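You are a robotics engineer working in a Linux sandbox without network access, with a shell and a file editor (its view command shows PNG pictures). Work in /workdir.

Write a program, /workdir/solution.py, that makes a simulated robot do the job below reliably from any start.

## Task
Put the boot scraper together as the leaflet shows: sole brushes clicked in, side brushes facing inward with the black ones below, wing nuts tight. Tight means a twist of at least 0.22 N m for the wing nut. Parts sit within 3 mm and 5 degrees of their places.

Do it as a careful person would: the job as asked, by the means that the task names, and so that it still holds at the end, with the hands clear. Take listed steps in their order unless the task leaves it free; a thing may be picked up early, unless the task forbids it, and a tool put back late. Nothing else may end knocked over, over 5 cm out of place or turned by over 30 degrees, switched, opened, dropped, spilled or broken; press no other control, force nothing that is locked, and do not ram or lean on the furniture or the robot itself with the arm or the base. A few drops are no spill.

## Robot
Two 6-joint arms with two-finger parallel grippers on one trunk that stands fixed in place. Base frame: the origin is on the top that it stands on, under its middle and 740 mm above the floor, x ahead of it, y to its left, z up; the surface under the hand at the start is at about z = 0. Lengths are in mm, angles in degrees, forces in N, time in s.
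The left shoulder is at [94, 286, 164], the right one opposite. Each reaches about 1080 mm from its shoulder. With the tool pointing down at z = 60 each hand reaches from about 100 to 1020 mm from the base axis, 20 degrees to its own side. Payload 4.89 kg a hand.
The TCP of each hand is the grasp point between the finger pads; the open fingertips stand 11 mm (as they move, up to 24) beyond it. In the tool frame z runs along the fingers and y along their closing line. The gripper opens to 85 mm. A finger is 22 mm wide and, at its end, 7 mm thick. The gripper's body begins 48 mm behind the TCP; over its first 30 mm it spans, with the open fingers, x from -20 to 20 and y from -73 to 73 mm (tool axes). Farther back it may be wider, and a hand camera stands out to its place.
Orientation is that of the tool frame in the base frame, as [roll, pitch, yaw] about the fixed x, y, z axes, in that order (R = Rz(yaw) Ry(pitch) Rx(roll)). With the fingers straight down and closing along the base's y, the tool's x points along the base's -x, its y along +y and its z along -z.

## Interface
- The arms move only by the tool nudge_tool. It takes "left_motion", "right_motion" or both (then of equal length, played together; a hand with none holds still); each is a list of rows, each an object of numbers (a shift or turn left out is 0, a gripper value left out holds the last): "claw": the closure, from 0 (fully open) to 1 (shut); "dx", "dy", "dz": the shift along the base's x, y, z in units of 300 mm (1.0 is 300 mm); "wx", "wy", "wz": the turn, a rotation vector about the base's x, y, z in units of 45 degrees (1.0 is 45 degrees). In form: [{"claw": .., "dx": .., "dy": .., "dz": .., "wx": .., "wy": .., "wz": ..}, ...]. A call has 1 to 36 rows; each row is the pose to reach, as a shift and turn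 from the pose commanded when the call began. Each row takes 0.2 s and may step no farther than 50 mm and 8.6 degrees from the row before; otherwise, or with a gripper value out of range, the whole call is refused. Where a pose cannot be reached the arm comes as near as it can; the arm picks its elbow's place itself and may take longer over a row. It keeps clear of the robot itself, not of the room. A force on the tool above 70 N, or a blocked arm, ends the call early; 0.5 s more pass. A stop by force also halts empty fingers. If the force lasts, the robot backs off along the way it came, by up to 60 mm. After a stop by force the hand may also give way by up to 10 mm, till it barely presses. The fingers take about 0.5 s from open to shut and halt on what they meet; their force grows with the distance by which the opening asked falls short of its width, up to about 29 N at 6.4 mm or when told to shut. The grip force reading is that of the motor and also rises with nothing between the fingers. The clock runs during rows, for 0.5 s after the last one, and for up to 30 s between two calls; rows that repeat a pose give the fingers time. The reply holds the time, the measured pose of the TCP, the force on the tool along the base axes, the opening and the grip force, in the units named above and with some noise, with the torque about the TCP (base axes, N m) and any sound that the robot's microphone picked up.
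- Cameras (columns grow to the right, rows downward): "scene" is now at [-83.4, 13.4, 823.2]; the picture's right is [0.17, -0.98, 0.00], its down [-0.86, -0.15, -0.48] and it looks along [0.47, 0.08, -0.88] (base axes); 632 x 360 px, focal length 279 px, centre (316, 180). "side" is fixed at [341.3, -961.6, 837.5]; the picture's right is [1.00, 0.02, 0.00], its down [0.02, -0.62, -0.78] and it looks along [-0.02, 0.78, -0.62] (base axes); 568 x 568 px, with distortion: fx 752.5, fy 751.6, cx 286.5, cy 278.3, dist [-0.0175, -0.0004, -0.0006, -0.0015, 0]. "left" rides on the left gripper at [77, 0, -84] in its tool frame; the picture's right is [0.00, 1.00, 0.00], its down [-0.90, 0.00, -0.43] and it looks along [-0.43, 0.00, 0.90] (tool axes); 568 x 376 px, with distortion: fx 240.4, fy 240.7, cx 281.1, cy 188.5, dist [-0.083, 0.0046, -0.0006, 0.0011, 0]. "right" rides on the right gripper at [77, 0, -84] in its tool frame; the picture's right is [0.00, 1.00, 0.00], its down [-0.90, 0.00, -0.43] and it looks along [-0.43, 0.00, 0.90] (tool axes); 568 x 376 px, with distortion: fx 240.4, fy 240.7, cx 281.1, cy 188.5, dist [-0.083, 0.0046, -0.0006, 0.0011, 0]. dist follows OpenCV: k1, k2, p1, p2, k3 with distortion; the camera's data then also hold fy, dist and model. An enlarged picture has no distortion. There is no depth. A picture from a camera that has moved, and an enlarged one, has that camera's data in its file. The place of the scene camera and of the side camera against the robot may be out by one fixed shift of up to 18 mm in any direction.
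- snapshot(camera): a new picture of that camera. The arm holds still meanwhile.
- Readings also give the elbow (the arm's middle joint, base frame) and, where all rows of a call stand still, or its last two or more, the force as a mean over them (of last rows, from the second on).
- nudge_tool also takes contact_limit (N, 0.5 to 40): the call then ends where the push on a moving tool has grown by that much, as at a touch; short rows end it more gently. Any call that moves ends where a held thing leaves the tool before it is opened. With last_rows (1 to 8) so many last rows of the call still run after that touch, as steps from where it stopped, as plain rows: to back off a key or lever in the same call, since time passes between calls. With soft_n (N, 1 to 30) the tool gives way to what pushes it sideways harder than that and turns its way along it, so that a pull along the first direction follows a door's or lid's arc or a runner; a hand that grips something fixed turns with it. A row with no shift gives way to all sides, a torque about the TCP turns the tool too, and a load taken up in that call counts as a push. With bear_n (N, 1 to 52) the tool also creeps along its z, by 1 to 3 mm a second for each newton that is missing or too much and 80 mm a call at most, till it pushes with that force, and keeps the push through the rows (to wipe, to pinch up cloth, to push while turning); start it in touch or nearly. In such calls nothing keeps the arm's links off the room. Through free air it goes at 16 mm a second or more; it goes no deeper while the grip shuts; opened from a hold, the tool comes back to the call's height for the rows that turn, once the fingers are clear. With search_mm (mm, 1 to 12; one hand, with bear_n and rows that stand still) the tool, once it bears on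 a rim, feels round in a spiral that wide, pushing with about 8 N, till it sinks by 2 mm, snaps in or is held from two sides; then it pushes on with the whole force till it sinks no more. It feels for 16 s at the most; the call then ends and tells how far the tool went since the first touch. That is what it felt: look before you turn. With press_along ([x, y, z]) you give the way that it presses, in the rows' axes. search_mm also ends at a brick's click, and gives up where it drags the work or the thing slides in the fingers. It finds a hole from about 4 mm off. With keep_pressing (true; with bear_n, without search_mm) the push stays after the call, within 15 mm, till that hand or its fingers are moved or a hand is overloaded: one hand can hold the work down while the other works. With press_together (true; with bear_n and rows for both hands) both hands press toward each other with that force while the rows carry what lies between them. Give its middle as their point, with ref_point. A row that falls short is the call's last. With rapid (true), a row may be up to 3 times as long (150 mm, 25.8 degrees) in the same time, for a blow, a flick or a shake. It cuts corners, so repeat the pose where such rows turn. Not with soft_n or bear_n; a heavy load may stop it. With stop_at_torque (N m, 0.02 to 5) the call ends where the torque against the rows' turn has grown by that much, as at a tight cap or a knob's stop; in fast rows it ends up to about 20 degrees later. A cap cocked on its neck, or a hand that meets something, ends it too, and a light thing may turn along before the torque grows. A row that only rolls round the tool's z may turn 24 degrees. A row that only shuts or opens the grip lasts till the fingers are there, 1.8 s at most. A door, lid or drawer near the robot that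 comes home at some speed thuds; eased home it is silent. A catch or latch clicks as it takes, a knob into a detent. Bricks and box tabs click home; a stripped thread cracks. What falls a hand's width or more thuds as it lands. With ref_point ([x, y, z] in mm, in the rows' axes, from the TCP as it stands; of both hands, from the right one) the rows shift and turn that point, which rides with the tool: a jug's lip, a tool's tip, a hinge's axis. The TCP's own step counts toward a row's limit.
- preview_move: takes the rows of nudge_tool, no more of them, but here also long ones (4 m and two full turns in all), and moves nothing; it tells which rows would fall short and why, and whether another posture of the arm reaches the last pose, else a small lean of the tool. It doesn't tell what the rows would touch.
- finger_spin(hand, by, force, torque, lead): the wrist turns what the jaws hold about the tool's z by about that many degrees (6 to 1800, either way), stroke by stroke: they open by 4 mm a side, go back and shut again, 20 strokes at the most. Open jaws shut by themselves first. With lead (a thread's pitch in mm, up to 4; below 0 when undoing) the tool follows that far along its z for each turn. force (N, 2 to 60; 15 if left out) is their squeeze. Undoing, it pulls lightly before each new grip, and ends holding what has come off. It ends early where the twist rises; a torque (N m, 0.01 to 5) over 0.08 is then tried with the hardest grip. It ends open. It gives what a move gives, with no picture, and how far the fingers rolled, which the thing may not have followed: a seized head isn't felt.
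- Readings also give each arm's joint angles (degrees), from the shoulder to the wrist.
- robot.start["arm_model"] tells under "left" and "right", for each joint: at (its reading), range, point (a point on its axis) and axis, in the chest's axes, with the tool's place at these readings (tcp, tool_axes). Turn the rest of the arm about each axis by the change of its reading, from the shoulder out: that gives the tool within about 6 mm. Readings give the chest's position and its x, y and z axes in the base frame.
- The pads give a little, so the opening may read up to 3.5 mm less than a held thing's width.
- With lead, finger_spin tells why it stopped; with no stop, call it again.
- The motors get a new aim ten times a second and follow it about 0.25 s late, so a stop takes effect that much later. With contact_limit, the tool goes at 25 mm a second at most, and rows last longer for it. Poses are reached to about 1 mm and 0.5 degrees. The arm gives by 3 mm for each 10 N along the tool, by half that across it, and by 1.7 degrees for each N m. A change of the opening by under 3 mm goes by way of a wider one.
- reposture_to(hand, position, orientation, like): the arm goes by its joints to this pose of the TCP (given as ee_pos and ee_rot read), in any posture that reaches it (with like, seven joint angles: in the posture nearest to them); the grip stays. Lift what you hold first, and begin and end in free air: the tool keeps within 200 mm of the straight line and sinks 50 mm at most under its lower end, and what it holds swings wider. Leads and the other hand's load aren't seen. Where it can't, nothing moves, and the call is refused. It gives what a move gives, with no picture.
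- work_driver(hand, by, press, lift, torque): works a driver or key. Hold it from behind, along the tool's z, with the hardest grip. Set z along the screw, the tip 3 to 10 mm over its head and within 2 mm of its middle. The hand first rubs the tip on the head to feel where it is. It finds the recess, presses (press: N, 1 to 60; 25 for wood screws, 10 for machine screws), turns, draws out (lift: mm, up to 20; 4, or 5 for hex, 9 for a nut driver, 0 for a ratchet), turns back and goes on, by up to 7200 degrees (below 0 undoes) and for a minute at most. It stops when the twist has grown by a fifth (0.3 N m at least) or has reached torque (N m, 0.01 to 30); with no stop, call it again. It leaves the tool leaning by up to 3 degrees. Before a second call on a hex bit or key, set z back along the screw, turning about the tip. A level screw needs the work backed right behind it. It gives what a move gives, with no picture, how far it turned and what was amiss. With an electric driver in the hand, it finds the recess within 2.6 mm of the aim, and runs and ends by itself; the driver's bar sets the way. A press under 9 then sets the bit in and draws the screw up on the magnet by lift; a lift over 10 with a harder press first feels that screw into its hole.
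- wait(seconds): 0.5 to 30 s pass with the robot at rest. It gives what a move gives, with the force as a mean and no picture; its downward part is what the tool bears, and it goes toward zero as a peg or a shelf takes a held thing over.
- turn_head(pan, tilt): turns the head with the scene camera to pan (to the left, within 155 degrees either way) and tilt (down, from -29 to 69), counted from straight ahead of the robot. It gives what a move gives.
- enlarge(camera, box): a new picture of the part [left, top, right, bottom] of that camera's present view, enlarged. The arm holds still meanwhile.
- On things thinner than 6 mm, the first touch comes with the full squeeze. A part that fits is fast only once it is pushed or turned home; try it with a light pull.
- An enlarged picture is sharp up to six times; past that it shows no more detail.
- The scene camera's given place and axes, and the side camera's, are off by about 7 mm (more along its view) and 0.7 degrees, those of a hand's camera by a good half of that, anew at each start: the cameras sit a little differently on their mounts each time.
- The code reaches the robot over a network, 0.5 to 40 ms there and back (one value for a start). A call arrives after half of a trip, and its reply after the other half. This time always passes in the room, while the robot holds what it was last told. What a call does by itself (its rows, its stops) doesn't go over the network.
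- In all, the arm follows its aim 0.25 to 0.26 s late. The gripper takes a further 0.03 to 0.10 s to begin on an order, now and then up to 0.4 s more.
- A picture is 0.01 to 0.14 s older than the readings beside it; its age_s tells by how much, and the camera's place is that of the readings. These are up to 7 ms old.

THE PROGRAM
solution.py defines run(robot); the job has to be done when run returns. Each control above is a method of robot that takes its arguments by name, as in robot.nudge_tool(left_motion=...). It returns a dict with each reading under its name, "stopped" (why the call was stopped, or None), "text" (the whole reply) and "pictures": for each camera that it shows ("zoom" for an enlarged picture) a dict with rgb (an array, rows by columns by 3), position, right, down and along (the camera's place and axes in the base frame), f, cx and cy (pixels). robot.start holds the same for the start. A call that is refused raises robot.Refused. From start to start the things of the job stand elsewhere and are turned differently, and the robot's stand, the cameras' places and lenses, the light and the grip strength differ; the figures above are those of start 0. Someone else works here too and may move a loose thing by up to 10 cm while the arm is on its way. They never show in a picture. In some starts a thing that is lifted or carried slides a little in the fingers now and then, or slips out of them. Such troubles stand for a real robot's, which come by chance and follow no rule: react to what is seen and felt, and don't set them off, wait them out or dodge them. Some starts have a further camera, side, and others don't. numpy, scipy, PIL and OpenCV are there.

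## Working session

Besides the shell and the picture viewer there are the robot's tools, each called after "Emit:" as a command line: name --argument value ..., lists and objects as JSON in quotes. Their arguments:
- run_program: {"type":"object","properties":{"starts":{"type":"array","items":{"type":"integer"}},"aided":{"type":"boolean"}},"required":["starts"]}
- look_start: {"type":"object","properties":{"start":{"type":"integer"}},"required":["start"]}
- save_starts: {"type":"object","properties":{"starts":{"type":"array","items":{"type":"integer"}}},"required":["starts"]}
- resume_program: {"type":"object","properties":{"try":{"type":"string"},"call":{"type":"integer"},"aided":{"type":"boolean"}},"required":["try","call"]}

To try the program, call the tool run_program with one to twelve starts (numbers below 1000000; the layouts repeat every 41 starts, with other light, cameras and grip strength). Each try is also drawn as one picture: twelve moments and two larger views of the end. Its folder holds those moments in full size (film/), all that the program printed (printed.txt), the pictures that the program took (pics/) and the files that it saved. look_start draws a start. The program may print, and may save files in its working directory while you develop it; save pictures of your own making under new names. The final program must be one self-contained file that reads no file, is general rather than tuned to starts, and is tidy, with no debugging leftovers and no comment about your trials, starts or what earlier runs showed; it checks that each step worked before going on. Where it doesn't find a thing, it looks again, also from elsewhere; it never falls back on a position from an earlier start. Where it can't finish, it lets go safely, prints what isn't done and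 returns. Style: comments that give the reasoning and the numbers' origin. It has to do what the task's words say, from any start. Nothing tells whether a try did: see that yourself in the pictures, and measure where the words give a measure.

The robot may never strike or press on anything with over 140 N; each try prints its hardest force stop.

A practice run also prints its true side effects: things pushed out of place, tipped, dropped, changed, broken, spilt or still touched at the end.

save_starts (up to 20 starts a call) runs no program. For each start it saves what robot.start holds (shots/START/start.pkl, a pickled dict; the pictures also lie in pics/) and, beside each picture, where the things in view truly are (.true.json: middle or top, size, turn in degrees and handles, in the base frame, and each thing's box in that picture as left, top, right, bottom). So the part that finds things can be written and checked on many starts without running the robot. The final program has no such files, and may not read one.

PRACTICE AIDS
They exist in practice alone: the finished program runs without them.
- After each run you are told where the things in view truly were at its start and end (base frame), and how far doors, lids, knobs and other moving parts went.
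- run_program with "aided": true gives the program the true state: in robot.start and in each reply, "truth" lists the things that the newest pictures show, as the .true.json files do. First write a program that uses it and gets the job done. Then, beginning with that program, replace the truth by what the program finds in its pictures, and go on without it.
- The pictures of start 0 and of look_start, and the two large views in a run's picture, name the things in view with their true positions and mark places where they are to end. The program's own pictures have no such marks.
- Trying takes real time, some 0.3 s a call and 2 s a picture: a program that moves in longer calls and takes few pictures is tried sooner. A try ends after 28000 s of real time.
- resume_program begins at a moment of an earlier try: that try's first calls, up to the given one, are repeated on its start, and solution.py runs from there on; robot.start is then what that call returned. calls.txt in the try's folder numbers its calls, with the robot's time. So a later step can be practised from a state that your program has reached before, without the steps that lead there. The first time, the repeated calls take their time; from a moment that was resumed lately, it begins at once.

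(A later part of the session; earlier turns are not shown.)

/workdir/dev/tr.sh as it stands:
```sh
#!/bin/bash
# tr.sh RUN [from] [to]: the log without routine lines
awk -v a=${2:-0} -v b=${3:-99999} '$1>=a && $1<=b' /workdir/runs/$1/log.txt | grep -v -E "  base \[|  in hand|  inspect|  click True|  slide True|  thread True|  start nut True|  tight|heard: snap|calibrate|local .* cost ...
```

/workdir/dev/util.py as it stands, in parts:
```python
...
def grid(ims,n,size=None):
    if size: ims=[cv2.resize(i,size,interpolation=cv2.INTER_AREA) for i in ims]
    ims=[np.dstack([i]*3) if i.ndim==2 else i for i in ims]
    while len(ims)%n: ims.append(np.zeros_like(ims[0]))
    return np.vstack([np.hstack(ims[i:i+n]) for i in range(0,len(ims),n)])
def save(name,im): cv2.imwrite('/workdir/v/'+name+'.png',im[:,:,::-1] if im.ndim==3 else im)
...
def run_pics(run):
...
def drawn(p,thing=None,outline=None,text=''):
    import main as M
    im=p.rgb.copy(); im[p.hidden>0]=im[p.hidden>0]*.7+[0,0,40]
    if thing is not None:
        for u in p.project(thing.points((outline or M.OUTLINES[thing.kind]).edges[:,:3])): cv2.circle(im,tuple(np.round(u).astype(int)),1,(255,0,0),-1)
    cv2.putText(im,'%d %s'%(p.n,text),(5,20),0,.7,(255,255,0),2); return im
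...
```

Emit:
run_program --starts '[206,208,217,223,61,66,67,68,212,65]' --aided true

```text
start 206: the program ran to its end; ended at 336 s after 218 calls; force stops 0; side effects: none; picture: runs/032_start206/film.png
truly, at the start (base frame, mm): scraper base middle [279.0, 276.0, 50.0], turned -95.0 degrees; scraper bar middle [474.0, 301.0, 21.0], turned -64.0 degrees; stiff side brush middle [328.0, 457.0, 13.0], turned -85.0 degrees; soft side brush middle [327.0, 545.0, 13.0], turned -83.0 degrees; stiff side brush middle [265.0, 24.0, 13.0], turned 89.0 degrees; soft side brush middle [316.0, 104.0, 13.0], turned 90.0 degrees; spacer sleeve middle [497.0, 423.0, 14.0], turned -148.0 degrees; spacer sleeve middle [346.0, 667.0, 14.0], turned 152.0 degrees; spacer sleeve middle [517.0, -100.0, 14.0], turned -175.0 degrees; spacer sleeve middle [460.0, 70.0, 14.0], turned -38.0 degrees; sole brush middle [144.0, 613.0, 18.0], turned -33.0 degrees; sole brush middle [302.0, -57.0, 18.0], turned -86.0 degrees; wing nut middle [474.0, 471.0, 10.0], turned -33.0 degrees; wing nut middle [498.0, 552.0, 10.0], turned 26.0 degrees; wing nut middle [405.0, 6.0, 10.0], turned -101.0 degrees; wing nut middle [419.0, -54.0, 10.0], turned 145.0 degrees
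truly, at the end (base frame, mm): scraper base middle [300.0, 237.0, 50.0], turned -94.0 degrees; scraper bar middle [474.0, 301.0, 21.0], turned -64.0 degrees; stiff side brush middle [328.0, 457.0, 13.0], turned -85.0 degrees; soft side brush middle [327.0, 545.0, 13.0], turned -83.0 degrees; stiff side brush middle [265.0, 24.0, 13.0], turned 89.0 degrees; soft side brush middle [570.0, -19.0, 13.0], turned 90.0 degrees; spacer sleeve middle [497.0, 423.0, 14.0], turned -148.0 degrees; spacer sleeve middle [346.0, 667.0, 14.0], turned 152.0 degrees; spacer sleeve middle [517.0, -100.0, 14.0], turned -175.0 degrees; spacer sleeve middle [460.0, 70.0, 14.0], turned -38.0 degrees; sole brush middle [317.0, 204.0, 31.0], turned -94.0 degrees; sole brush middle [322.0, 266.0, 31.0], turned -95.0 degrees; wing nut middle [474.0, 471.0, 10.0], turned -33.0 degrees; wing nut middle [498.0, 552.0, 10.0], turned 26.0 degrees; wing nut middle [405.0, 6.0, 10.0], turned -101.0 degrees; wing nut middle [419.0, -54.0, 10.0], turned 145.0 degrees
dev limit

start 208: the program ran to its end; ended at 354 s after 208 calls; force stops 0; side effects: none; picture: runs/032_start208/film.png
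truly, at the start (base frame, mm): scraper base middle [309.0, 378.0, 50.0], turned -88.0 degrees; scraper bar middle [463.0, 461.0, 21.0], turned -72.0 degrees; stiff side brush middle [275.0, 558.0, 13.0], turned -92.0 degrees; soft side brush middle [364.0, 650.0, 13.0], turned -101.0 degrees; stiff side brush middle [383.0, 104.0, 13.0], turned -91.0 degrees; soft side brush middle [228.0, 185.0, 13.0], turned 85.0 degrees; spacer sleeve middle [255.0, 782.0, 14.0], turned 41.0 degrees; spacer sleeve middle [232.0, 717.0, 14.0], turned 131.0 degrees; spacer sleeve middle [361.0, 163.0, 14.0], turned 44.0 degrees; spacer sleeve middle [506.0, 95.0, 14.0], turned -9.0 degrees; sole brush middle [423.0, 776.0, 18.0], turned -68.0 degrees; sole brush middle [347.0, 29.0, 18.0], turned -101.0 degrees; wing nut middle [493.0, 581.0, 10.0], turned -108.0 degrees; wing nut middle [123.0, 612.0, 10.0], turned -24.0 degrees; wing nut middle [399.0, 214.0, 10.0], turned 106.0 degrees; wing nut middle [634.0, 100.0, 10.0], turned -83.0 degrees
truly, at the end (base frame, mm): scraper base middle [328.0, 396.0, 50.0], turned -93.0 degrees; scraper bar middle [463.0, 461.0, 21.0], turned -72.0 degrees; stiff side brush middle [275.0, 558.0, 13.0], turned -92.0 degrees; soft side brush middle [364.0, 650.0, 13.0], turned -101.0 degrees; stiff side brush middle [383.0, 104.0, 13.0], turned -91.0 degrees; soft side brush middle [228.0, 185.0, 13.0], turned 85.0 degrees; spacer sleeve middle [255.0, 782.0, 14.0], turned 41.0 degrees; spacer sleeve middle [232.0, 717.0, 14.0], turned 131.0 degrees; spacer sleeve middle [361.0, 163.0, 14.0], turned 44.0 degrees; spacer sleeve middle [506.0, 95.0, 14.0], turned -9.0 degrees; sole brush middle [423.0, 776.0, 18.0], turned -68.0 degrees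; sole brush middle [471.0, 276.0, 18.0], turned 0.0 degrees; wing nut middle [493.0, 581.0, 10.0], turned -108.0 degrees; wing nut middle [123.0, 612.0, 10.0], turned -24.0 degrees; wing nut middle [431.0, 228.0, 7.0], turned 138.0 degrees; wing nut middle [634.0, 100.0, 10.0], turned -83.0 degrees
dev limit

start 217: the program ran to its end; ended at 365 s after 234 calls; force stops 0; side effects: none; picture: runs/032_start217/film.png
truly, at the start (base frame, mm): scraper base middle [302.0, 278.0, 50.0], turned -91.0 degrees; scraper bar middle [477.0, 243.0, 21.0], turned 103.0 degrees; stiff side brush middle [317.0, 472.0, 13.0], turned -89.0 degrees; soft side brush middle [323.0, 544.0, 13.0], turned -90.0 degrees; stiff side brush middle [322.0, 16.0, 13.0], turned 87.0 degrees; soft side brush middle [276.0, 101.0, 13.0], turned 92.0 degrees; spacer sleeve middle [386.0, 677.0, 14.0], turned -46.0 degrees; spacer sleeve middle [607.0, 527.0, 14.0], turned -129.0 degrees; spacer sleeve middle [433.0, 120.0, 14.0], turned -176.0 degrees; spacer sleeve middle [519.0, -5.0, 14.0], turned 133.0 degrees; sole brush middle [366.0, 616.0, 18.0], turned -101.0 degrees; sole brush middle [312.0, -86.0, 18.0], turned -94.0 degrees; wing nut middle [253.0, 696.0, 10.0], turned -96.0 degrees; wing nut middle [521.0, 622.0, 10.0], turned 8.0 degrees; wing nut middle [615.0, 8.0, 10.0], turned -172.0 degrees; wing nut middle [449.0, -61.0, 10.0], turned 81.0 degrees
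truly, at the end (base frame, mm): scraper base middle [311.0, 263.0, 50.0], turned -91.0 degrees; scraper bar middle [230.0, 264.0, 34.0], turned 89.0 degrees; stiff side brush middle [317.0, 472.0, 13.0], turned -89.0 degrees; soft side brush middle [323.0, 544.0, 13.0], turned -90.0 degrees; stiff side brush middle [322.0, 16.0, 13.0], turned 87.0 degrees; soft side brush middle [276.0, 101.0, 13.0], turned 92.0 degrees; spacer sleeve middle [373.0, 166.0, 27.0], turned -49.0 degrees; spacer sleeve middle [607.0, 527.0, 14.0], turned -129.0 degrees; spacer sleeve middle [273.0, 169.0, 27.0], turned -174.0 degrees; spacer sleeve middle [377.0, 357.0, 27.0], turned 131.0 degrees; sole brush middle [332.0, 293.0, 31.0], turned -91.0 degrees; sole brush middle [331.0, 231.0, 31.0], turned -92.0 degrees; wing nut middle [253.0, 696.0, 10.0], turned -96.0 degrees; wing nut middle [521.0, 622.0, 10.0], turned 8.0 degrees; wing nut middle [615.0, 8.0, 10.0], turned -172.0 degrees; wing nut middle [449.0, -61.0, 10.0], turned 81.0 degrees
dev limit

start 223: the program ran to its end; ended at 331 s after 223 calls; force stops 0; side effects: none; picture: runs/032_start223/film.png
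truly, at the start (base frame, mm): scraper base middle [285.0, 388.0, 50.0], turned -96.0 degrees; scraper bar middle [442.0, 369.0, 21.0], turned -84.0 degrees; stiff side brush middle [209.0, 599.0, 13.0], turned -105.0 degrees; soft side brush middle [553.0, 717.0, 13.0], turned 132.0 degrees; stiff side brush middle [321.0, 120.0, 13.0], turned 83.0 degrees; soft side brush middle [336.0, 203.0, 13.0], turned 87.0 degrees; spacer sleeve middle [432.0, 268.0, 14.0], turned 149.0 degrees; spacer sleeve middle [322.0, 571.0, 14.0], turned -121.0 degrees; spacer sleeve middle [432.0, 575.0, 14.0], turned 95.0 degrees; spacer sleeve middle [505.0, 72.0, 14.0], turned -117.0 degrees; sole brush middle [255.0, 687.0, 18.0], turned -83.0 degrees; sole brush middle [234.0, 10.0, 18.0], turned -91.0 degrees; wing nut middle [424.0, 690.0, 10.0], turned 177.0 degrees; wing nut middle [325.0, 800.0, 10.0], turned 104.0 degrees; wing nut middle [463.0, 54.0, 10.0], turned -107.0 degrees; wing nut middle [461.0, 122.0, 10.0], turned -140.0 degrees
truly, at the end (base frame, mm): scraper base middle [313.0, 421.0, 50.0], turned -96.0 degrees; scraper bar middle [233.0, 430.0, 34.0], turned -96.0 degrees; stiff side brush middle [209.0, 599.0, 13.0], turned -105.0 degrees; soft side brush middle [553.0, 717.0, 13.0], turned 132.0 degrees; stiff side brush middle [321.0, 120.0, 13.0], turned 83.0 degrees; soft side brush middle [336.0, 203.0, 13.0], turned 87.0 degrees; spacer sleeve middle [432.0, 268.0, 14.0], turned 149.0 degrees; spacer sleeve middle [322.0, 571.0, 14.0], turned -121.0 degrees; spacer sleeve middle [432.0, 575.0, 14.0], turned 95.0 degrees; spacer sleeve middle [366.0, 320.0, 27.0], turned -108.0 degrees; sole brush middle [336.0, 450.0, 31.0], turned -96.0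 degrees; sole brush middle [330.0, 388.0, 31.0], turned -96.0 degrees; wing nut middle [424.0, 690.0, 10.0], turned 177.0 degrees; wing nut middle [325.0, 800.0, 10.0], turned 104.0 degrees; wing nut middle [463.0, 54.0, 10.0], turned -107.0 degrees; wing nut middle [461.0, 122.0, 10.0], turned -140.0 degrees
dev limit

start 61: the program ran to its end; ended at 361 s after 213 calls; force stops 0; side effects: none; picture: runs/032_start61/film.png
truly, at the start (base frame, mm): scraper base middle [287.0, 484.0, 50.0], turned -88.0 degrees; scraper bar middle [478.0, 476.0, 21.0], turned -90.0 degrees; stiff side brush middle [297.0, 658.0, 13.0], turned -87.0 degrees; soft side brush middle [139.0, 806.0, 13.0], turned -147.0 degrees; stiff side brush middle [421.0, 247.0, 13.0], turned -165.0 degrees; soft side brush middle [209.0, 270.0, 13.0], turned -87.0 degrees; spacer sleeve middle [442.0, 559.0, 14.0], turned -112.0 degrees; spacer sleeve middle [245.0, 779.0, 14.0], turned 35.0 degrees; spacer sleeve middle [350.0, 221.0, 14.0], turned 93.0 degrees; spacer sleeve middle [495.0, 166.0, 14.0], turned -115.0 degrees; sole brush middle [422.0, 735.0, 18.0], turned 6.0 degrees; sole brush middle [219.0, 134.0, 18.0], turned 86.0 degrees; wing nut middle [439.0, 613.0, 10.0], turned 98.0 degrees; wing nut middle [415.0, 841.0, 10.0], turned -87.0 degrees; wing nut middle [605.0, 182.0, 10.0], turned 85.0 degrees; wing nut middle [544.0, 239.0, 10.0], turned 47.0 degrees
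truly, at the end (base frame, mm): scraper base middle [321.0, 438.0, 50.0], turned -89.0 degrees; scraper bar middle [470.0, 331.0, 21.0], turned 90.0 degrees; stiff side brush middle [297.0, 658.0, 13.0], turned -87.0 degrees; soft side brush middle [139.0, 806.0, 13.0], turned -147.0 degrees; stiff side brush middle [320.0, 806.0, 13.0], turned 180.0 degrees; soft side brush middle [209.0, 270.0, 13.0], turned -87.0 degrees; spacer sleeve middle [442.0, 559.0, 14.0], turned -112.0 degrees; spacer sleeve middle [245.0, 779.0, 14.0], turned 35.0 degrees; spacer sleeve middle [350.0, 221.0, 14.0], turned 93.0 degrees; spacer sleeve middle [495.0, 166.0, 14.0], turned -115.0 degrees; sole brush middle [342.0, 407.0, 31.0], turned 92.0 degrees; sole brush middle [340.0, 469.0, 31.0], turned 92.0 degrees; wing nut middle [439.0, 613.0, 10.0], turned 98.0 degrees; wing nut middle [415.0, 841.0, 10.0], turned -87.0 degrees; wing nut middle [605.0, 182.0, 10.0], turned 85.0 degrees; wing nut middle [544.0, 239.0, 10.0], turned 47.0 degrees
dev limit

start 66: the program ran to its end; ended at 257 s after 154 calls; force stops 0; side effects: bs side11 is still touched; picture: runs/032_start66/film.png
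truly, at the start (base frame, mm): scraper base middle [286.0, 471.0, 50.0], turned -2.0 degrees; scraper bar middle [460.0, 400.0, 21.0], turned 75.0 degrees; stiff side brush middle [286.0, 635.0, 13.0], turned -103.0 degrees; soft side brush middle [395.0, 745.0, 13.0], turned -90.0 degrees; stiff side brush middle [296.0, 223.0, 13.0], turned 92.0 degrees; soft side brush middle [211.0, 307.0, 13.0], turned 96.0 degrees; spacer sleeve middle [259.0, 812.0, 14.0], turned 161.0 degrees; spacer sleeve middle [399.0, 654.0, 14.0], turned 71.0 degrees; spacer sleeve middle [401.0, 45.0, 14.0], turned -166.0 degrees; spacer sleeve middle [429.0, 98.0, 14.0], turned -39.0 degrees; sole brush middle [144.0, 817.0, 18.0], turned -10.0 degrees; sole brush middle [194.0, 122.0, 18.0], turned -90.0 degrees; wing nut middle [421.0, 889.0, 10.0], turned -68.0 degrees; wing nut middle [524.0, 772.0, 10.0], turned 68.0 degrees; wing nut middle [435.0, 254.0, 10.0], turned -151.0 degrees; wing nut middle [541.0, 184.0, 10.0], turned 52.0 degrees
truly, at the end (base frame, mm): scraper base middle [375.0, 467.0, 50.0], turned 13.0 degrees; scraper bar middle [421.0, 331.0, 21.0], turned 0.0 degrees; stiff side brush middle [286.0, 635.0, 13.0], turned -103.0 degrees; soft side brush middle [395.0, 745.0, 13.0], turned -90.0 degrees; stiff side brush middle [296.0, 223.0, 13.0], turned 92.0 degrees; soft side brush middle [619.0, 130.0, 164.0], turned -45.0 degrees; spacer sleeve middle [259.0, 812.0, 14.0], turned 161.0 degrees; spacer sleeve middle [399.0, 654.0, 14.0], turned 71.0 degrees; spacer sleeve middle [401.0, 45.0, 14.0], turned -166.0 degrees; spacer sleeve middle [429.0, 98.0, 14.0], turned -39.0 degrees; sole brush middle [144.0, 817.0, 18.0], turned -10.0 degrees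; sole brush middle [194.0, 122.0, 18.0], turned -90.0 degrees; wing nut middle [421.0, 889.0, 10.0], turned -68.0 degrees; wing nut middle [524.0, 772.0, 10.0], turned 68.0 degrees; wing nut middle [435.0, 254.0, 10.0], turned -151.0 degrees; wing nut middle [541.0, 184.0, 10.0], turned 52.0 degrees
dev limit

start 67: the program ran to its end; ended at 330 s after 213 calls; force stops 0; side effects: none; picture: runs/032_start67/film.png
truly, at the start (base frame, mm): scraper base middle [265.0, 573.0, 50.0], turned 168.0 degrees; scraper bar middle [473.0, 636.0, 21.0], turned -93.0 degrees; stiff side brush middle [354.0, 760.0, 13.0], turned -89.0 degrees; soft side brush middle [178.0, 857.0, 13.0], turned -78.0 degrees; stiff side brush middle [314.0, 314.0, 13.0], turned 91.0 degrees; soft side brush middle [239.0, 394.0, 13.0], turned 89.0 degrees; spacer sleeve middle [637.0, 903.0, 14.0], turned -166.0 degrees; spacer sleeve middle [476.0, 945.0, 14.0], turned -96.0 degrees; spacer sleeve middle [375.0, 392.0, 14.0], turned 141.0 degrees; spacer sleeve middle [468.0, 376.0, 14.0], turned -80.0 degrees; sole brush middle [267.0, 981.0, 18.0], turned 108.0 degrees; sole brush middle [267.0, 226.0, 18.0], turned 101.0 degrees; wing nut middle [542.0, 916.0, 10.0], turned -62.0 degrees; wing nut middle [582.0, 812.0, 10.0], turned 154.0 degrees; wing nut middle [560.0, 295.0, 10.0], turned 146.0 degrees; wing nut middle [456.0, 200.0, 10.0], turned 166.0 degrees
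truly, at the end (base frame, mm): scraper base middle [232.0, 660.0, 50.0], turned 141.0 degrees; scraper bar middle [473.0, 636.0, 21.0], turned -93.0 degrees; stiff side brush middle [373.0, 809.0, 13.0], turned -136.0 degrees; soft side brush middle [178.0, 857.0, 13.0], turned -78.0 degrees; stiff side brush middle [314.0, 314.0, 13.0], turned 91.0 degrees; soft side brush middle [239.0, 394.0, 13.0], turned 89.0 degrees; spacer sleeve middle [476.0, 945.0, 14.0], turned -96.0 degrees; spacer sleeve middle [375.0, 392.0, 14.0], turned 141.0 degrees; spacer sleeve middle [468.0, 376.0, 14.0], turned -80.0 degrees; sole brush middle [370.0, 531.0, 18.0], turned 135.0 degrees; sole brush middle [196.0, 664.0, 31.0], turned 141.0 degrees; wing nut middle [542.0, 916.0, 10.0], turned -62.0 degrees; wing nut middle [582.0, 812.0, 10.0], turned 154.0 degrees; wing nut middle [560.0, 295.0, 10.0], turned 146.0 degrees; wing nut middle [456.0, 200.0, 10.0], turned 166.0 degrees; leaflet middle [617.0, 566.0, 133.0], turned -92.0 degrees
dev limit

start 68: the program ran to its end; ended at 348 s after 206 calls; force stops 0; side effects: none; picture: runs/032_start68/film.png
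truly, at the start (base frame, mm): scraper base middle [278.0, 383.0, 50.0], turned -95.0 degrees; scraper bar middle [451.0, 356.0, 21.0], turned -65.0 degrees; stiff side brush middle [244.0, 560.0, 13.0], turned -91.0 degrees; soft side brush middle [634.0, 738.0, 13.0], turned 122.0 degrees; stiff side brush middle [318.0, 97.0, 13.0], turned 87.0 degrees; soft side brush middle [268.0, 186.0, 13.0], turned -97.0 degrees; spacer sleeve middle [440.0, 575.0, 14.0], turned 146.0 degrees; spacer sleeve middle [391.0, 590.0, 14.0], turned 133.0 degrees; spacer sleeve middle [476.0, 267.0, 14.0], turned -71.0 degrees; spacer sleeve middle [420.0, 229.0, 14.0], turned 30.0 degrees; sole brush middle [176.0, 688.0, 18.0], turned -127.0 degrees; sole brush middle [352.0, 14.0, 18.0], turned -88.0 degrees; wing nut middle [464.0, 532.0, 10.0], turned 3.0 degrees; wing nut middle [445.0, 677.0, 10.0], turned -9.0 degrees; wing nut middle [450.0, 96.0, 10.0], turned -165.0 degrees; wing nut middle [558.0, 89.0, 10.0], turned -124.0 degrees
truly, at the end (base frame, mm): scraper base middle [315.0, 386.0, 50.0], turned -103.0 degrees; scraper bar middle [470.0, 382.0, 21.0], turned -90.0 degrees; stiff side brush middle [321.0, 681.0, 13.0], turned 180.0 degrees; soft side brush middle [634.0, 738.0, 13.0], turned 122.0 degrees; stiff side brush middle [318.0, 97.0, 13.0], turned 87.0 degrees; soft side brush middle [268.0, 186.0, 13.0], turned -97.0 degrees; spacer sleeve middle [440.0, 575.0, 14.0], turned 146.0 degrees; spacer sleeve middle [391.0, 590.0, 14.0], turned 133.0 degrees; spacer sleeve middle [476.0, 267.0, 14.0], turned -71.0 degrees; spacer sleeve middle [420.0, 229.0, 14.0], turned 30.0 degrees; sole brush middle [341.0, 412.0, 31.0], turned -102.0 degrees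; sole brush middle [352.0, 14.0, 18.0], turned -88.0 degrees; wing nut middle [464.0, 532.0, 10.0], turned 3.0 degrees; wing nut middle [445.0, 677.0, 10.0], turned -9.0 degrees; wing nut middle [450.0, 96.0, 10.0], turned -165.0 degrees; wing nut middle [558.0, 89.0, 10.0], turned -124.0 degrees
dev limit

start 212: the program ran to its end; ended at 341 s after 209 calls; force stops 0; side effects: none; picture: runs/032_start212/film.png
truly, at the start (base frame, mm): scraper base middle [242.0, 85.0, 50.0], turned -15.0 degrees; scraper bar middle [452.0, 87.0, 21.0], turned 74.0 degrees; stiff side brush middle [300.0, 262.0, 13.0], turned -93.0 degrees; soft side brush middle [302.0, 344.0, 13.0], turned -94.0 degrees; stiff side brush middle [327.0, -194.0, 13.0], turned 93.0 degrees; soft side brush middle [282.0, -115.0, 13.0], turned 91.0 degrees; spacer sleeve middle [414.0, 276.0, 14.0], turned -134.0 degrees; spacer sleeve middle [493.0, 305.0, 14.0], turned 57.0 degrees; spacer sleeve middle [498.0, -38.0, 14.0], turned -19.0 degrees; spacer sleeve middle [667.0, -200.0, 14.0], turned 138.0 degrees; sole brush middle [312.0, 411.0, 18.0], turned -90.0 degrees; sole brush middle [249.0, -289.0, 18.0], turned -91.0 degrees; wing nut middle [395.0, 489.0, 10.0], turned 104.0 degrees; wing nut middle [584.0, 397.0, 10.0], turned 147.0 degrees; wing nut middle [539.0, -176.0, 10.0], turned -21.0 degrees; wing nut middle [484.0, -281.0, 10.0], turned -41.0 degrees
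truly, at the end (base frame, mm): scraper base middle [267.0, 68.0, 50.0], turned -15.0 degrees; scraper bar middle [245.0, -11.0, 34.0], turned -15.0 degrees; stiff side brush middle [300.0, 262.0, 13.0], turned -93.0 degrees; soft side brush middle [302.0, 344.0, 13.0], turned -94.0 degrees; stiff side brush middle [327.0, -194.0, 13.0], turned 93.0 degrees; soft side brush middle [282.0, -115.0, 13.0], turned 91.0 degrees; spacer sleeve middle [414.0, 276.0, 14.0], turned -134.0 degrees; spacer sleeve middle [493.0, 305.0, 14.0], turned 57.0 degrees; spacer sleeve middle [498.0, -38.0, 14.0], turned -19.0 degrees; spacer sleeve middle [667.0, -200.0, 14.0], turned 138.0 degrees; sole brush middle [302.0, 79.0, 31.0], turned -15.0 degrees; sole brush middle [242.0, 95.0, 31.0], turned -15.0 degrees; wing nut middle [395.0, 489.0, 10.0], turned 104.0 degrees; wing nut middle [584.0, 397.0, 10.0], turned 147.0 degrees; wing nut middle [539.0, -176.0, 10.0], turned -21.0 degrees; wing nut middle [484.0, -281.0, 10.0], turned -41.0 degrees
dev limit

start 65: the program ran to its end; ended at 340 s after 200 calls; force stops 0; side effects: none; picture: runs/032_start65/film.png
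truly, at the start (base frame, mm): scraper base middle [251.0, 100.0, 50.0], turned 4.0 degrees; scraper bar middle [445.0, 3.0, 21.0], turned -81.0 degrees; stiff side brush middle [325.0, 259.0, 13.0], turned -90.0 degrees; soft side brush middle [240.0, 339.0, 13.0], turned -99.0 degrees; stiff side brush middle [352.0, -178.0, 13.0], turned 90.0 degrees; soft side brush middle [278.0, -52.0, 13.0], turned 91.0 degrees; spacer sleeve middle [546.0, 383.0, 14.0], turned 84.0 degrees; spacer sleeve middle [463.0, 173.0, 14.0], turned -142.0 degrees; spacer sleeve middle [537.0, -276.0, 14.0], turned 50.0 degrees; spacer sleeve middle [472.0, -180.0, 14.0], turned -48.0 degrees; sole brush middle [560.0, 329.0, 18.0], turned -80.0 degrees; sole brush middle [352.0, -256.0, 18.0], turned -89.0 degrees; wing nut middle [227.0, 418.0, 10.0], turned 130.0 degrees; wing nut middle [381.0, 362.0, 10.0], turned -157.0 degrees; wing nut middle [455.0, -260.0, 10.0], turned -26.0 degrees; wing nut middle [605.0, -211.0, 10.0], turned 38.0 degrees
truly, at the end (base frame, mm): scraper base middle [293.0, 89.0, 50.0], turned 4.0 degrees; scraper bar middle [298.0, 8.0, 34.0], turned 4.0 degrees; stiff side brush middle [325.0, 259.0, 13.0], turned -90.0 degrees; soft side brush middle [240.0, 339.0, 13.0], turned -99.0 degrees; stiff side brush middle [352.0, -178.0, 13.0], turned 90.0 degrees; soft side brush middle [278.0, -52.0, 13.0], turned 91.0 degrees; spacer sleeve middle [546.0, 383.0, 14.0], turned 84.0 degrees; spacer sleeve middle [463.0, 173.0, 14.0], turned -142.0 degrees; spacer sleeve middle [390.0, 58.0, 27.0], turned 58.0 degrees; spacer sleeve middle [472.0, -180.0, 14.0], turned -48.0 degrees; sole brush middle [260.0, 107.0, 31.0], turned 4.0 degrees;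 sole brush middle [322.0, 111.0, 31.0], turned -176.0 degrees; wing nut middle [227.0, 418.0, 10.0], turned 130.0 degrees; wing nut middle [381.0, 362.0, 10.0], turned -157.0 degrees; wing nut middle [455.0, -260.0, 10.0], turned -26.0 degrees; wing nut middle [605.0, -211.0, 10.0], turned 38.0 degrees
dev limit
```

```bash
cd /workdir/dev; for s in 206 208 217 223 61 66 67 68 212 65; do echo "== $s"; grep -h -E "first base|  fit |calibrate|survey" ../runs/032_start$s/log.txt | sed -E 's/array//g; s/ +/ /g; s/\[\(.*\)\] true/ true/' | cut -c1-230; W=130 ./tr.sh 032_start$s | grep -v -E "first base| fit |survey|FITTED|o [0-9]+ cost 0$" | head -24; done
```

```text
== 206
 4 5 first base base (275 285 z0 y87) 0.34 true-est [ 4.1 -8.7] dz 0.0 yaw -1.6 tilt 0
 54 46 fit [[], [0.1, 0.0, 0.1, 0.1, 0.2, 0.1, 0.1, 0.3, 0.1, 0.1, 0.0, 0.1, 0.1]]  true-est [ 1.2 -0.3] dz -0.2 yaw -0.5 tilt 0
 76 67 fit [[0.2, 0.1, 0.2, 0.1, 0.2, 0.0, 0.1, 0.0, 0.1, 0.3, 0.3], [0.1, 0.1, 0.2, 0.1, 0.2, 0.2, 0.2, 0.4, 0.0, 0.1, 0.0, 0.2, 0.1]]  true-est [ 1.1 -0.2] dz -0.0 yaw -0.4 tilt 0
 76 67 calibrate True [277.9 276.2] 265.44 0.02 true-est [ 1.1 -0.2] dz -0.0 yaw -0.4 tilt 0
 101 91 survey [736. 736.] 15 [] 15
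 101 91 PULL [277.9 276.2] 265.44
 101 91 plan [95. 65.] [ 22.4 -39. ] left 30 -> [300.3 237.2] 265.44
 101 91 PICK left yellow s (315 105 z0 y-1) 0.89 o 69 cost 52.01
 117 148 PUT *yellow s (570 -19 z0 y0) 1.00
 117 148 pulled [277.9 276.2] 265.44
 117 148 CLOSE *yellow s (570 -19 z0 y0) 1.00
 126 161 round [570. -19.] 45 ['*yellow s (571 -18 z0 y-0) 0.92 t-e [-0.7 -1.1] dz 0.0 yaw 0.4 tilt 3']
 126 161 PULL [277.9 276.2] 265.44
 126 161 plan [95. 65.] [ 22.4 -39. ] left 30 -> [300.3 237.2] 265.44
 146 200 pulled [298.9 236.9] 265.50
 175 244 PICK left sole bru (146 613 z0 y58) 1.00 o 52 cost 12
 194 296 PUT sole bru (195 -69 z0 y0) 1.00
 218 336 ENOUGH
 218 336 END cpu 60.48 real 583.38 pics 95
== 208
 4 3 first base base (306 383 z0 y92) 0.49 true-est [ 3.2 -5.2] dz 0.0 yaw 0.1 tilt 0
 53 49 fit [[], [0.1, 0.1, 0.0, 0.1, 0.1, 0.1, 0.0, 0.1, 0.1, 0.0, 0.1, 0.1, 0.0]]  true-est [ 0.7 -0.1] dz 0.5 yaw -0.4 tilt 0
 76 72 fit [[0.4, 0.4, 0.2, 0.4, 0.6, 0.6, 0.3, 0.3, 0.1, 0.1, 0.2, 0.3], [0.6, 0.2, 0.3, 0.1, 0.1, 0.1, 0.1, 0.1, 0.1, 0.1, 0.3, 0.1, 0.2]]  true-est [0.7 0.2] dz 0.2 yaw -0.6 tilt 0
 76 72 calibrate True [308.3 377.8] 272.58 -0.22 true-est [0.7 0.2] dz 0.2 yaw -0.6 tilt 0
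 101 102 survey [736. 832.] 15 [] 15
 101 102 PULL [308.3 377.8] 272.58
 101 102 plan [-95. 65.] [28.2 15.1] left 120 -> [331.1 396.4] 269.36
 121 149 pulled [327.1 395. ] 266.70
 121 149 PICK left sole bru (347 33 z0 y167) 0.97 o 43 cost 39.29
 129 173 ! [] stopped in row 9 (left hand): the held thing left the tool; the commanded pose is now the measured one
 130 174 T locate_base : the sole brush has slipped out of the fingers
 130 174 search sole brush [347.8 393.9]
 138 183 round [347.8 393.9] 120 ['*sole bru (358 291 z8 y149) 0.89 t-e [-1.6 2.9] dz 4.8 yaw 1.4 tilt 0']
 138 183 known ['sole bru (425 774 z0 y23) 0.94', '*sole bru (358 291 z8 y149) 0.89']
 138 183 CLOSE *sole bru (358 291 z8 y149) 0.89
 146 196 round [358.1 291.3] 45 ['*sole bru (357 290 z10 y150) 0.96 t-e [-2. 1.7] dz 2.5 yaw 0.1 tilt 0']
 146 196 PICK left *sole bru (357 290 z10 y150) 0.96 o 52 cost 50.68
 162 250 PUT *sole bru (470 252 z0 y270) 1.00
 162 250 CLOSE *sole bru (470 252 z0 y270) 1.00
 170 257 round [470. 252.] 45 ['*sole bru (471 256 z0 y89) 0.89 t-e [-2. 0.1] dz 0.0 yaw -0.2 tilt 0']
 178 282 ! ['heard: thud'] stopped in row 12 (left hand): the held thing left the tool; the commanded pose is now the measured one
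 179 283 T locate_base : the sole brush has slipped out of the fingers
 179 283 search sole brush [363.6 384.4]
 187 290 round [363.6 384.4] 120 ['*sole bru (403 320 z11 y148) 0.83 t-e [-0.6 1.2] dz 6.4 yaw 0.6 tilt 9']
 187 290 known ['sole bru (425 774 z0 y23) 0.94', '*sole bru (403 320 z11 y148) 0.83']
 187 290 CLOSE *sole bru (403 320 z11 y148) 0.83
 195 307 round [403.2 320.4] 45 ['*sole bru (403 321 z10 y149) 0.91 t-e [-0.9 1.4] dz 7.0 yaw 0.3 tilt 9']
 195 307 PICK left *sole bru (403 321 z10 y149) 0.91 o 57 cost 56.81
 208 354 PUT *sole bru (470 277 z0 y90) 1.00
== 217
 4 3 first base None None
 30 29 first base base (307 273 z0 y90) 0.89 true-est [-5.3 4.9] dz 0.0 yaw -1.0 tilt 0
 54 49 fit [[], [0.2, 0.1, 0.1, 0.2, 0.0, 0.1, 0.0, 0.1, 0.1, 0.0]]  true-est [ 1. -0.5] dz -0.2 yaw 0.2 tilt 0
 76 68 fit [[0.4, 0.0, 0.1, 0.1, 0.1, 0.2, 0.1, 0.1, 0.1, 0.0, 0.1], [0.1, 0.1, 0.3, 0.1, 0.1, 0.2, 0.1, 0.1, 0.1, 0.1]]  true-est [ 0.9 -0.6] dz -0.5 yaw 0.3 tilt 0
 76 68 calibrate True [301.1 278.6] 268.70 0.48 true-est [ 0.9 -0.6] dz -0.5 yaw 0.3 tilt 0
 76 68 survey [736. 736.] 11 [] 15
 76 68 PULL [301.1 278.6] 268.70
 76 68 plan [95. 65.] [ 10.9 -16.8] left 30 -> [312. 261.8] 268.70
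 93 106 pulled [311.5 262.8] 268.39
 93 106 PICK left sole bru (370 617 z0 y169) 0.90 o 43 cost 14.20
 114 147 PICK left sole bru (311 -80 z0 y174) 0.89 o 52 cost 23.79
 208 318 PICK left sleeve (385 675 z0 y0) 1.00 o 36 cost 13.70
 234 365 ENOUGH
 234 365 END cpu 50.63 real 641.40 pics 99
== 223
 4 6 first base base (286 383 z0 y85) 0.58 true-est [-1.1 5.3] dz 0.0 yaw -1.0 tilt 0
 54 56 fit [[], [0.2, 0.1, 0.2, 0.2, 0.1, 0.1, 0.1, 0.1, 0.1, 0.3, 0.2, 0.1, 0.1]]  true-est [ 0.2 -0.4] dz -0.2 yaw -0.1 tilt 0
 77 78 fit [[0.2, 0.2, 0.2, 0.2, 0.2, 0.1, 0.0, 0.1, 0.0, 0.1, 0.2, 0.2], [0.1, 0.2, 0.2, 0.2, 0.2, 0.3, 0.1, 0.1, 0.1, 0.4, 0.1, 0.2, 0.3]]  true-est [ 0.5 -0.5] dz -0.2 yaw -0.3 tilt 0
 77 78 calibrate True [284.5 388.5] 264.26 0.21 true-est [ 0.5 -0.5] dz -0.2 yaw -0.3 tilt 0
 102 105 survey [736. 836.] 11 [] 15
 102 105 PULL [284.5 388.5] 264.26
 102 105 plan [-95. 65.] [29. 34.4] left 135 -> [313.5 422.9] 264.26
 120 150 pulled [311.9 421.7] 263.84
 148 197 PICK left sole bru (233 11 z0 y-0) 0.97 o 52 cost 4.66
 179 245 PICK right scraper (440 368 z0 y96) 0.97 o 30 cost 31.45
 223 331 ENOUGH
 223 331 END cpu 47.05 real 579.65 pics 101
== 61
 4 5 first base base (285 482 z0 y91) 0.67 true-est [2. 2.4] dz 0.0 yaw 0.6 tilt 0
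 59 57 fit [[], [0.2, 0.1, 0.2, 0.1, 0.2, 0.0, 0.1, 0.1, 0.0, 0.1, 0.1, 0.0, 0.2]]  true-est [ 1.3 -0.2] dz 0.2 yaw -0.3 tilt 0
 83 80 fit [[0.2, 0.1, 0.1, 0.2, 0.1, 0.2, 0.1, 0.1, 0.0, 0.2, 0.1, 0.3, 0.1], [0.4, 0.3, 0.3, 0.0, 0.1, 0.0, 0.0, 0.2, 0.1, 0.1, 0.1, 0.1, 0.1]]  true-est [1.3 0.1] dz -0.3 yaw -0.2 tilt 0
 83 80 calibrate True [285.7 483.9] 272.23 0.31 true-est [1.3 0.1] dz -0.3 yaw -0.2 tilt 0
 108 110 survey [736. 936.] 14 [] 15
 108 110 PULL [285.7 483.9] 272.23
 108 110 plan [95. 65.] [ 35.8 -48.2] right 210 -> [321.5 435.7] 272.23
 123 168 PUT black si (320 806 z0 y90) 1.00
 123 168 pulled [285.7 483.9] 272.23
 123 168 PULL [285.7 483.9] 272.23
 123 168 plan [95. 65.] [ 35.8 -48.2] right 210 -> [321.5 435.7] 272.23
 143 208 pulled [320.2 437.5] 271.64
 213 361 PUT scraper (470 331 z0 y270) 1.00
 213 361 ENOUGH
 213 361 END cpu 55.16 real 602.55 pics 96
== 66
 4 5 first base base (290 473 z0 y-0) 0.74 true-est [-3.6 -2.3] dz 0.0 yaw -1.9 tilt 0
 50 56 fit [[], [0.1, 0.2, 0.3, 0.1, 0.1, 0.1, 0.1, 0.0, 0.2, 0.1]]  true-est [-0.4 1. ] dz 0.4 yaw 0.1 tilt 0
 75 82 fit [[0.1, 0.1, 0.1, 0.1, 0.2, 0.3, 0.1, 0.0, 0.2, 0.0, 0.2, 0.1, 0.2], [0.2, 0.2, 0.2, 0.3, 0.1, 0.1, 0.2, 0.1, 0.3, 0.2]]  true-est [-0.2 1. ] dz 0.2 yaw 0.2 tilt 0
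 75 82 calibrate True [286.2 470. ] -2.16 -0.20 true-est [-0.2 1. ] dz 0.2 yaw 0.2 tilt 0
 100 109 survey [736. 936.] 9 [] 15
 100 109 PULL [286.2 470. ] -2.16
 100 109 plan [ 95. -35.] [99.1 13.3] left 285 -> [380.3 468.3] 6.77
 100 109 PICK left scraper (460 400 z0 y76) 1.00 o 30 cost 32.72
 116 166 PUT scraper (420 331 z0 y0) 1.00
 116 166 pulled [286.2 470. ] -2.16
 116 166 PULL [286.2 470. ] -2.16
 116 166 plan [ 95. -35.] [99.1 13.3] left 285 -> [380.3 468.3] 6.77
 140 203 pulled [374.6 465.5] 12.63
 140 203 PULL [374.6 465.5] 12.63
 140 203 plan [ 95. -35.] [ 14.7 -28.4] left 30 -> [390.9 446.1] 7.44
 140 203 PICK right yellow s (212 308 z0 y6) 0.84 o 66 cost 24
 150 242 ! LEANT ['the left upper arm leant on something, up to 5 N']
 154 257 T put_down : there is no room to put the yellow side brush down
 154 257 T put_down : there is no room to put the yellow side brush down
 154 257 T put_down : there is no room to put the yellow side brush down
 154 257 T put_down : there is no room to put the yellow side brush down
 154 257 T put_down : there is no room to put the yellow side brush down
 154 257 T put_down : there is no room to put the yellow side brush down
 154 257 T put_down : there is no room to put the yellow side brush down
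 154 257 T put_down : there is no room to put the yellow side brush down
 154 257 T put_down : there is no room to put the yellow side brush down
 154 257 T put_down : there is no room to put the yellow side brush down
 154 257 T put_down : there is no room to put the yellow side brush down
 154 257 T put_down : there is no room to put the yellow side brush down
== 67
 4 5 first base base (268 574 z0 y168) 0.60 true-est [-2.8 -1.4] dz 0.0 yaw 0.4 tilt 0
 53 48 fit [[], [0.1, 0.1, 0.2, 0.1, 0.5, 0.0, 0.1, 0.1, 0.2, 0.1, 0.2, 0.1, 0.2, 0.2, 0.0]]  true-est [-0. -1.4] dz 0.5 yaw 0.6 tilt 0
 78 72 fit [[0.1, 0.1, 0.3, 0.4, 0.2, 0.2, 0.1, 0.1, 0.2, 0.2, 0.1, 0.1, 0.2], [0.2, 0.1, 0.3, 0.1, 0.5, 0.1, 0.2, 0.1, 0.2, 0.1, 0.1, 0.2, 0.3, 0.3, 0.4]]  true-est [ 0. -1.1] dz -0.1 yaw 0.3 tilt 0
 78 72 calibrate True [265. 574.1] 167.66 0.13 true-est [ 0. -1.1] dz -0.1 yaw 0.3 tilt 0
 104 104 survey [ 736. 1036.] 13 [] 15
 104 104 PULL [265. 574.1] 167.66
 104 104 plan [ 95. -35.] [ -5.1 119.9] left 0 -> [239.7 670. ] 149.82
 104 104 PICK left black si (352 761 z0 y182) 0.78 o 71 cost 31.68
 122 167 PUT *black si (370 806 z0 y135) 1.00
 122 167 pulled [265. 574.1] 167.66
 122 167 CLOSE *black si (370 806 z0 y135) 1.00
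 130 176 round [370. 806.] 45 ['*black si (371 809 z0 y134) 0.77 t-e [-1.3 -1.1] dz 0.0 yaw -0.2 tilt 3']
 130 176 PULL [265. 574.1] 167.66
 130 176 plan [ 95. -35.] [ -5.1 119.9] left 0 -> [239.7 670. ] 149.82
 156 224 pulled [232.5 660.8] 141.23
 156 224 PICK left sole bru (266 226 z0 y11) 0.96 o 52 cost 29.33
 189 278 PICK left sole bru (267 980 z0 y17) 0.98 o 60 cost 30
 205 321 PUT *sole bru (370 531 z0 y45) 1.00
 205 321 CLOSE *sole bru (370 531 z0 y45) 1.00
 213 330 round [370. 531.] 45 ['*sole bru (369 534 z0 y45) 0.90 t-e [-1. -2.5] dz 0.0 yaw -0.2 tilt 0']
 213 330 ENOUGH
 213 330 END cpu 60.48 real 593.06 pics 95
== 68
 4 4 first base base (274 388 z0 y84) 0.31 true-est [ 3.6 -5.5] dz 0.0 yaw 1.5 tilt 0
 54 51 fit [[], [0.1, 0.1, 0.1, 0.1, 0.0, 0.1, 0.2, 0.1, 0.1, 0.1, 0.2, 0.1, 0.1]]  true-est [0.8 0.1] dz 0.6 yaw 0.1 tilt 0
 79 76 fit [[19.2, 0.3, 0.2, 0.1, 0.2, 0.2, 0.2, 0.2, 0.2, 0.1, 0.1, 0.2], [0.2, 0.1, 0.1, 0.1, 0.1, 0.1, 0.3, 0.1, 0.0, 0.2, 0.3, 0.2, 0.1]]  true-est [0.8 0.2] dz 0.0 yaw -0.0 tilt 0
 79 76 calibrate True [277.2 382.8] 265.00 -0.04 true-est [0.8 0.2] dz 0.0 yaw -0.0 tilt 0
 104 105 survey [736. 836.] 15 [] 15
 104 105 PULL [277.2 382.8] 265.00
 104 105 plan [-95. 65.] [42.1 15.8] left 105 -> [312.6 404.6] 260.56
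 119 180 PUT scraper (470 381 z0 y90) 1.00
 119 180 pulled [277.2 382.8] 265.00
 119 180 PULL [277.2 382.8] 265.00
 119 180 plan [-95. 65.] [42.1 15.8] left 105 -> [312.6 404.6] 260.56
 119 180 PICK left black si (243 556 z0 y179) 0.83 o 71 cost 30.85
 135 223 PUT *black si (320 681 z0 y90) 1.00
 135 223 pulled [277.2 382.8] 265.00
 135 223 CLOSE *black si (320 681 z0 y90) 1.00
 144 237 round [320. 681.] 45 ['*black si (320 681 z0 y90) 0.87 t-e [-0.1 -1.5] dz 0.0 yaw 0.2 tilt 3']
 144 237 PULL [277.2 382.8] 265.00
 144 237 plan [-95. 65.] [42.1 15.8] left 105 -> [312.6 404.6] 260.56
 161 274 pulled [307.7 404.1] 258.05
 161 274 PULL [307.7 404.1] 258.05
 161 274 plan [95. 65.] [ 7.6 -18.5] left 15 -> [315.3 385.6] 258.05
 178 300 pulled [313.7 385.4] 257.54
 206 348 ENOUGH
 206 348 END cpu 81.48 real 601.74 pics 97
== 212
 4 6 first base None None
 30 35 first base base (236 82 z0 y165) 0.94 true-est [6.1 3.3] dz 0.0 yaw 0.3 tilt 0
 58 56 fit [[], [0.1, 0.0, 0.1, 0.0, 0.1, 0.1, 0.1, 0.1, 0.1, 0.1, 0.1, 0.2, 0.0, 0.0, 0.0]]  true-est [0.1 1.2] dz -0.4 yaw 0.2 tilt 0
 84 82 fit [[0.3, 0.3, 0.2, 0.3, 0.1, 0.1, 0.1, 0.0, 0.1, 0.1, 0.1, 0.2, 0.2, 0.1], [0.1, 0.2, 0.0, 0.1, 0.2, 0.3, 0.1, 0.0, 0.0, 0.1, 0.0, 0.3, 0.2, 0.2, 0.2]]  true-est [0.1 1. ] dz -0.2 yaw -0.1 tilt 0
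 84 82 calibrate True [241.9 84. ] 345.08 0.18 true-est [0.1 1. ] dz -0.2 yaw -0.1 tilt 0
 84 82 survey [736. 536.] 13 [] 15
 84 82 PULL [241.9 84. ] 345.08
 84 82 plan [ 95. -35.] [ 26.2 -18.4] left 240 -> [268. 65.6] 345.08
 104 136 pulled [266.5 66.6] 345.17
 104 136 PICK left sole bru (249 -281 z0 y-1) 0.82 o 43 cost 41.89
 107 145 T pick_up : the sole brush needs another grip
 109 149 PICK left sole bru (316 410 z0 y0) 0.89 o 43 cost 45.25
 133 196 PICK right sole bru (250 -290 z0 y-1) 1.00 o 60 cost 50.68
 149 241 PUT *sole bru (420 -69 z0 y90) 1.00
 149 241 CLOSE *sole bru (420 -69 z0 y90) 1.00
 157 249 round [420. -69.] 45 ['*sole bru (419 -66 z0 y90) 0.90 t-e [-1.9 0.4] dz 0.0 yaw 0.1 tilt 0']
 183 294 PICK right scraper (452 87 z0 y74) 1.00 o 30 cost 1.28
 209 341 ENOUGH
 209 341 END cpu 61.44 real 606.32 pics 91
== 65
 4 6 first base None None
 31 34 first base base (249 104 z0 y4) 0.88 true-est [ 1.5 -4.3] dz 0.0 yaw 0.2 tilt 0
 54 54 fit [[], [0.2, 0.1, 0.4, 0.1, 0.1, 0.1, 0.1, 0.1, 0.1, 0.0, 0.2, 0.1, 0.1, 0.0]]  true-est [-0. 1.3] dz 0.1 yaw -0.1 tilt 0
 81 83 fit [[0.2, 0.1, 0.2, 0.3, 0.2, 0.2, 0.2, 0.1, 0.1, 0.0, 0.2, 0.2, 0.2, 0.2, 0.2], [0.2, 0.2, 0.6, 0.1, 0.1, 0.2, 0.1, 0.1, 0.1, 0.1, 0.2, 0.1, 0.2, 0.1]]  true-est [0.2 1.3] dz 0.1 yaw -0.0 tilt 0
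 81 83 calibrate True [250.8 98.7] 4.01 -0.08 true-est [0.2 1.3] dz 0.1 yaw -0.0 tilt 0
 81 83 survey [736. 536.] 13 [] 15
 81 83 PULL [250.8 98.7] 4.01
 81 83 plan [ 95. -35.] [ 43.2 -12.6] left 75 -> [294.1 86.2] 4.01
 101 141 pulled [292.4 87.1] 3.86
 101 141 PICK left sole bru (351 -250 z0 y179) 0.91 o 43 cost 9.83
 127 195 PICK left sole bru (559 329 z0 y9) 0.95 o 52 cost 38.65
 148 237 PICK left scraper (443 3 z0 y100) 1.00 o 30 cost 33.74
 198 336 search: ['the left tool went since the first touch: [-1.2, 0.0, -57.3]']
 200 340 ENOUGH
 200 340 END cpu 61.20 real 602.61 pics 86
```

```bash
cd /workdir/dev; awk '$1>=138 && $1<=154' ../runs/032_start66/all.txt | cut -c1-210 | head -40; cat > t60.py <<'E'
from util import *; import main as M, sys
ims=[]
for r in sys.argv[1:]:
    P=[p for p in run_pics(r) if p.tag=='look_about']; st=cv2.imread(f'/workdir/runs/{r}/pics/000_left.png')[:,:,::-1].copy()
    ims+=[st]+[drawn(p) for p in P]
save('a',grid(ims,3,(480,318)))
E
python3 t60.py 032_start217 032_start206 032_start68
```

```text
 140   203   base [-4.1 -2.8] 5.95 true-est [0.4 1.5] dz 0.0 yaw 0.4 tilt 0
 140   203   pulled [374.6 465.5] 12.63
 140   203 PULL [374.6 465.5] 12.63
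 140   203   plan [ 95. -35.] [ 14.7 -28.4] left 30 -> [390.9 446.1] 7.44
 140   203 PICK right yellow s (212 308 z0 y6) 0.84 local [  5.1  -0.   30.4   0.   24.  180. ] open 66 cost 24
   141 218.1 l r11  [307.7, 317.4, 618.0] [179.8, 0.4, -180.0] F [-1.4, -0.2, 0.4] M [0.01, -0.01, -0.04] w 30.4  
   142 223.3 r r20  [242.8, 123.3, 310.8] [166.3, 9.2, -49.9] F [0.6, -0.3, 0.8] M [0.01, -0.03, 0.01] w 65.8  
   143 225.6 r r8  [217.7, 308.7, 178.6] [179.9, 24.2, 6.7] F [-0.2, -0.2, -0.3] M [-0.01, -0.01, -0.02] w 65.8  
   144 229.8 r r13 {'contact_limit': 7.0} [217.1, 307.6, 100.4] [-179.9, 24.1, 6.4] F [0.8, 0.2, 0.3] M [0.04, 0.02, 0.01] w 65.8  
 145   230   inspect [-0.4 -0.6] -0.06 true-est [0.6 0.3] dz 0.0 yaw -0.4 tilt 0
   146 232.8 r r9 {'contact_limit': 7.0} [216.7, 308.3, 60.1] [-179.9, 24.1, 6.4] F [-0.1, -1.2, -0.2] M [-0.02, 0.03, 0.0] w 65.8  
   147 235.2 r r8 {'contact_limit': 7.0} [216.6, 308.1, 30.8] [-179.9, 24.1, 6.4] F [0.9, 0.3, -0.4] M [0.0, 0.0, -0.01] w 65.8  
   148 236.6 r r1  [216.4, 307.5, 30.6] [179.9, 23.7, 6.3] F [-0.4, 0.7, 0.0] M [-0.01, -0.07, 0.0] w 53.0  
   149 238.9 r r7 {'contact_limit': 7.0} [231.8, 308.0, 45.5] [180.0, 23.9, 6.3] F [0.7, -0.6, -1.3] M [-0.03, 0.01, 0.0] w 53.0  
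   150 242.0 r r13  [232.2, 307.4, 180.7] [180.0, 23.5, 6.3] F [2.7, 0.2, -2.2] M [0.02, -0.2, -0.02] w 53.1  
 150   242    ! LEANT ['the left upper arm leant on something, up to 5 N']
   151 247.5 r r20  [581.1, 144.7, 179.5] [-176.5, 20.0, -121.0] F [0.1, 0.6, -0.5] M [0.04, 0.02, -0.03] w 53.1  
   152 248.4 r r2  [615.8, 127.2, 180.5] [-179.9, 24.3, -134.9] F [-1.2, 0.5, -0.1] M [0.03, -0.02, 0.02] w 53.1  
   153 253.9 r r19 {'contact_limit': 4} [617.2, 127.7, 66.7] [180.0, 24.3, -135.0] F [-0.3, 0.0, -0.8] M [-0.01, -0.03, 0.0] w 52.8 stopped in row 14 (right hand): the force on the tool changed by as much as wa
   154 257.1 r r13  [616.9, 127.4, 180.5] [179.8, 23.9, -135.0] F [0.0, -0.4, -0.6] M [0.0, 0.02, 0.01] w 52.8  
 154   257 TROUBLE in put_down : there is no room to put the yellow side brush down
 154   257 TROUBLE in put_down : there is no room to put the yellow side brush down
 154   257 TROUBLE in put_down : there is no room to put the yellow side brush down
 154   257 TROUBLE in put_down : there is no room to put the yellow side brush down
 154   257 TROUBLE in put_down : there is no room to put the yellow side brush down
 154   257 TROUBLE in put_down : there is no room to put the yellow side brush down
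 154   257 TROUBLE in put_down : there is no room to put the yellow side brush down
 154   257 TROUBLE in put_down : there is no room to put the yellow side brush down
 154   257 TROUBLE in put_down : there is no room to put the yellow side brush down
 154   257 TROUBLE in put_down : there is no room to put the yellow side brush down
 154   257 TROUBLE in put_down : there is no room to put the yellow side brush down
 154   257 TROUBLE in put_down : there is no room to put the yellow side brush down
 154   257 TROUBLE in put_down : there is no room to put the yellow side brush down
 154   257 ENOUGH
 154   257 END cpu 90.48 real 529.26 pics 82
```

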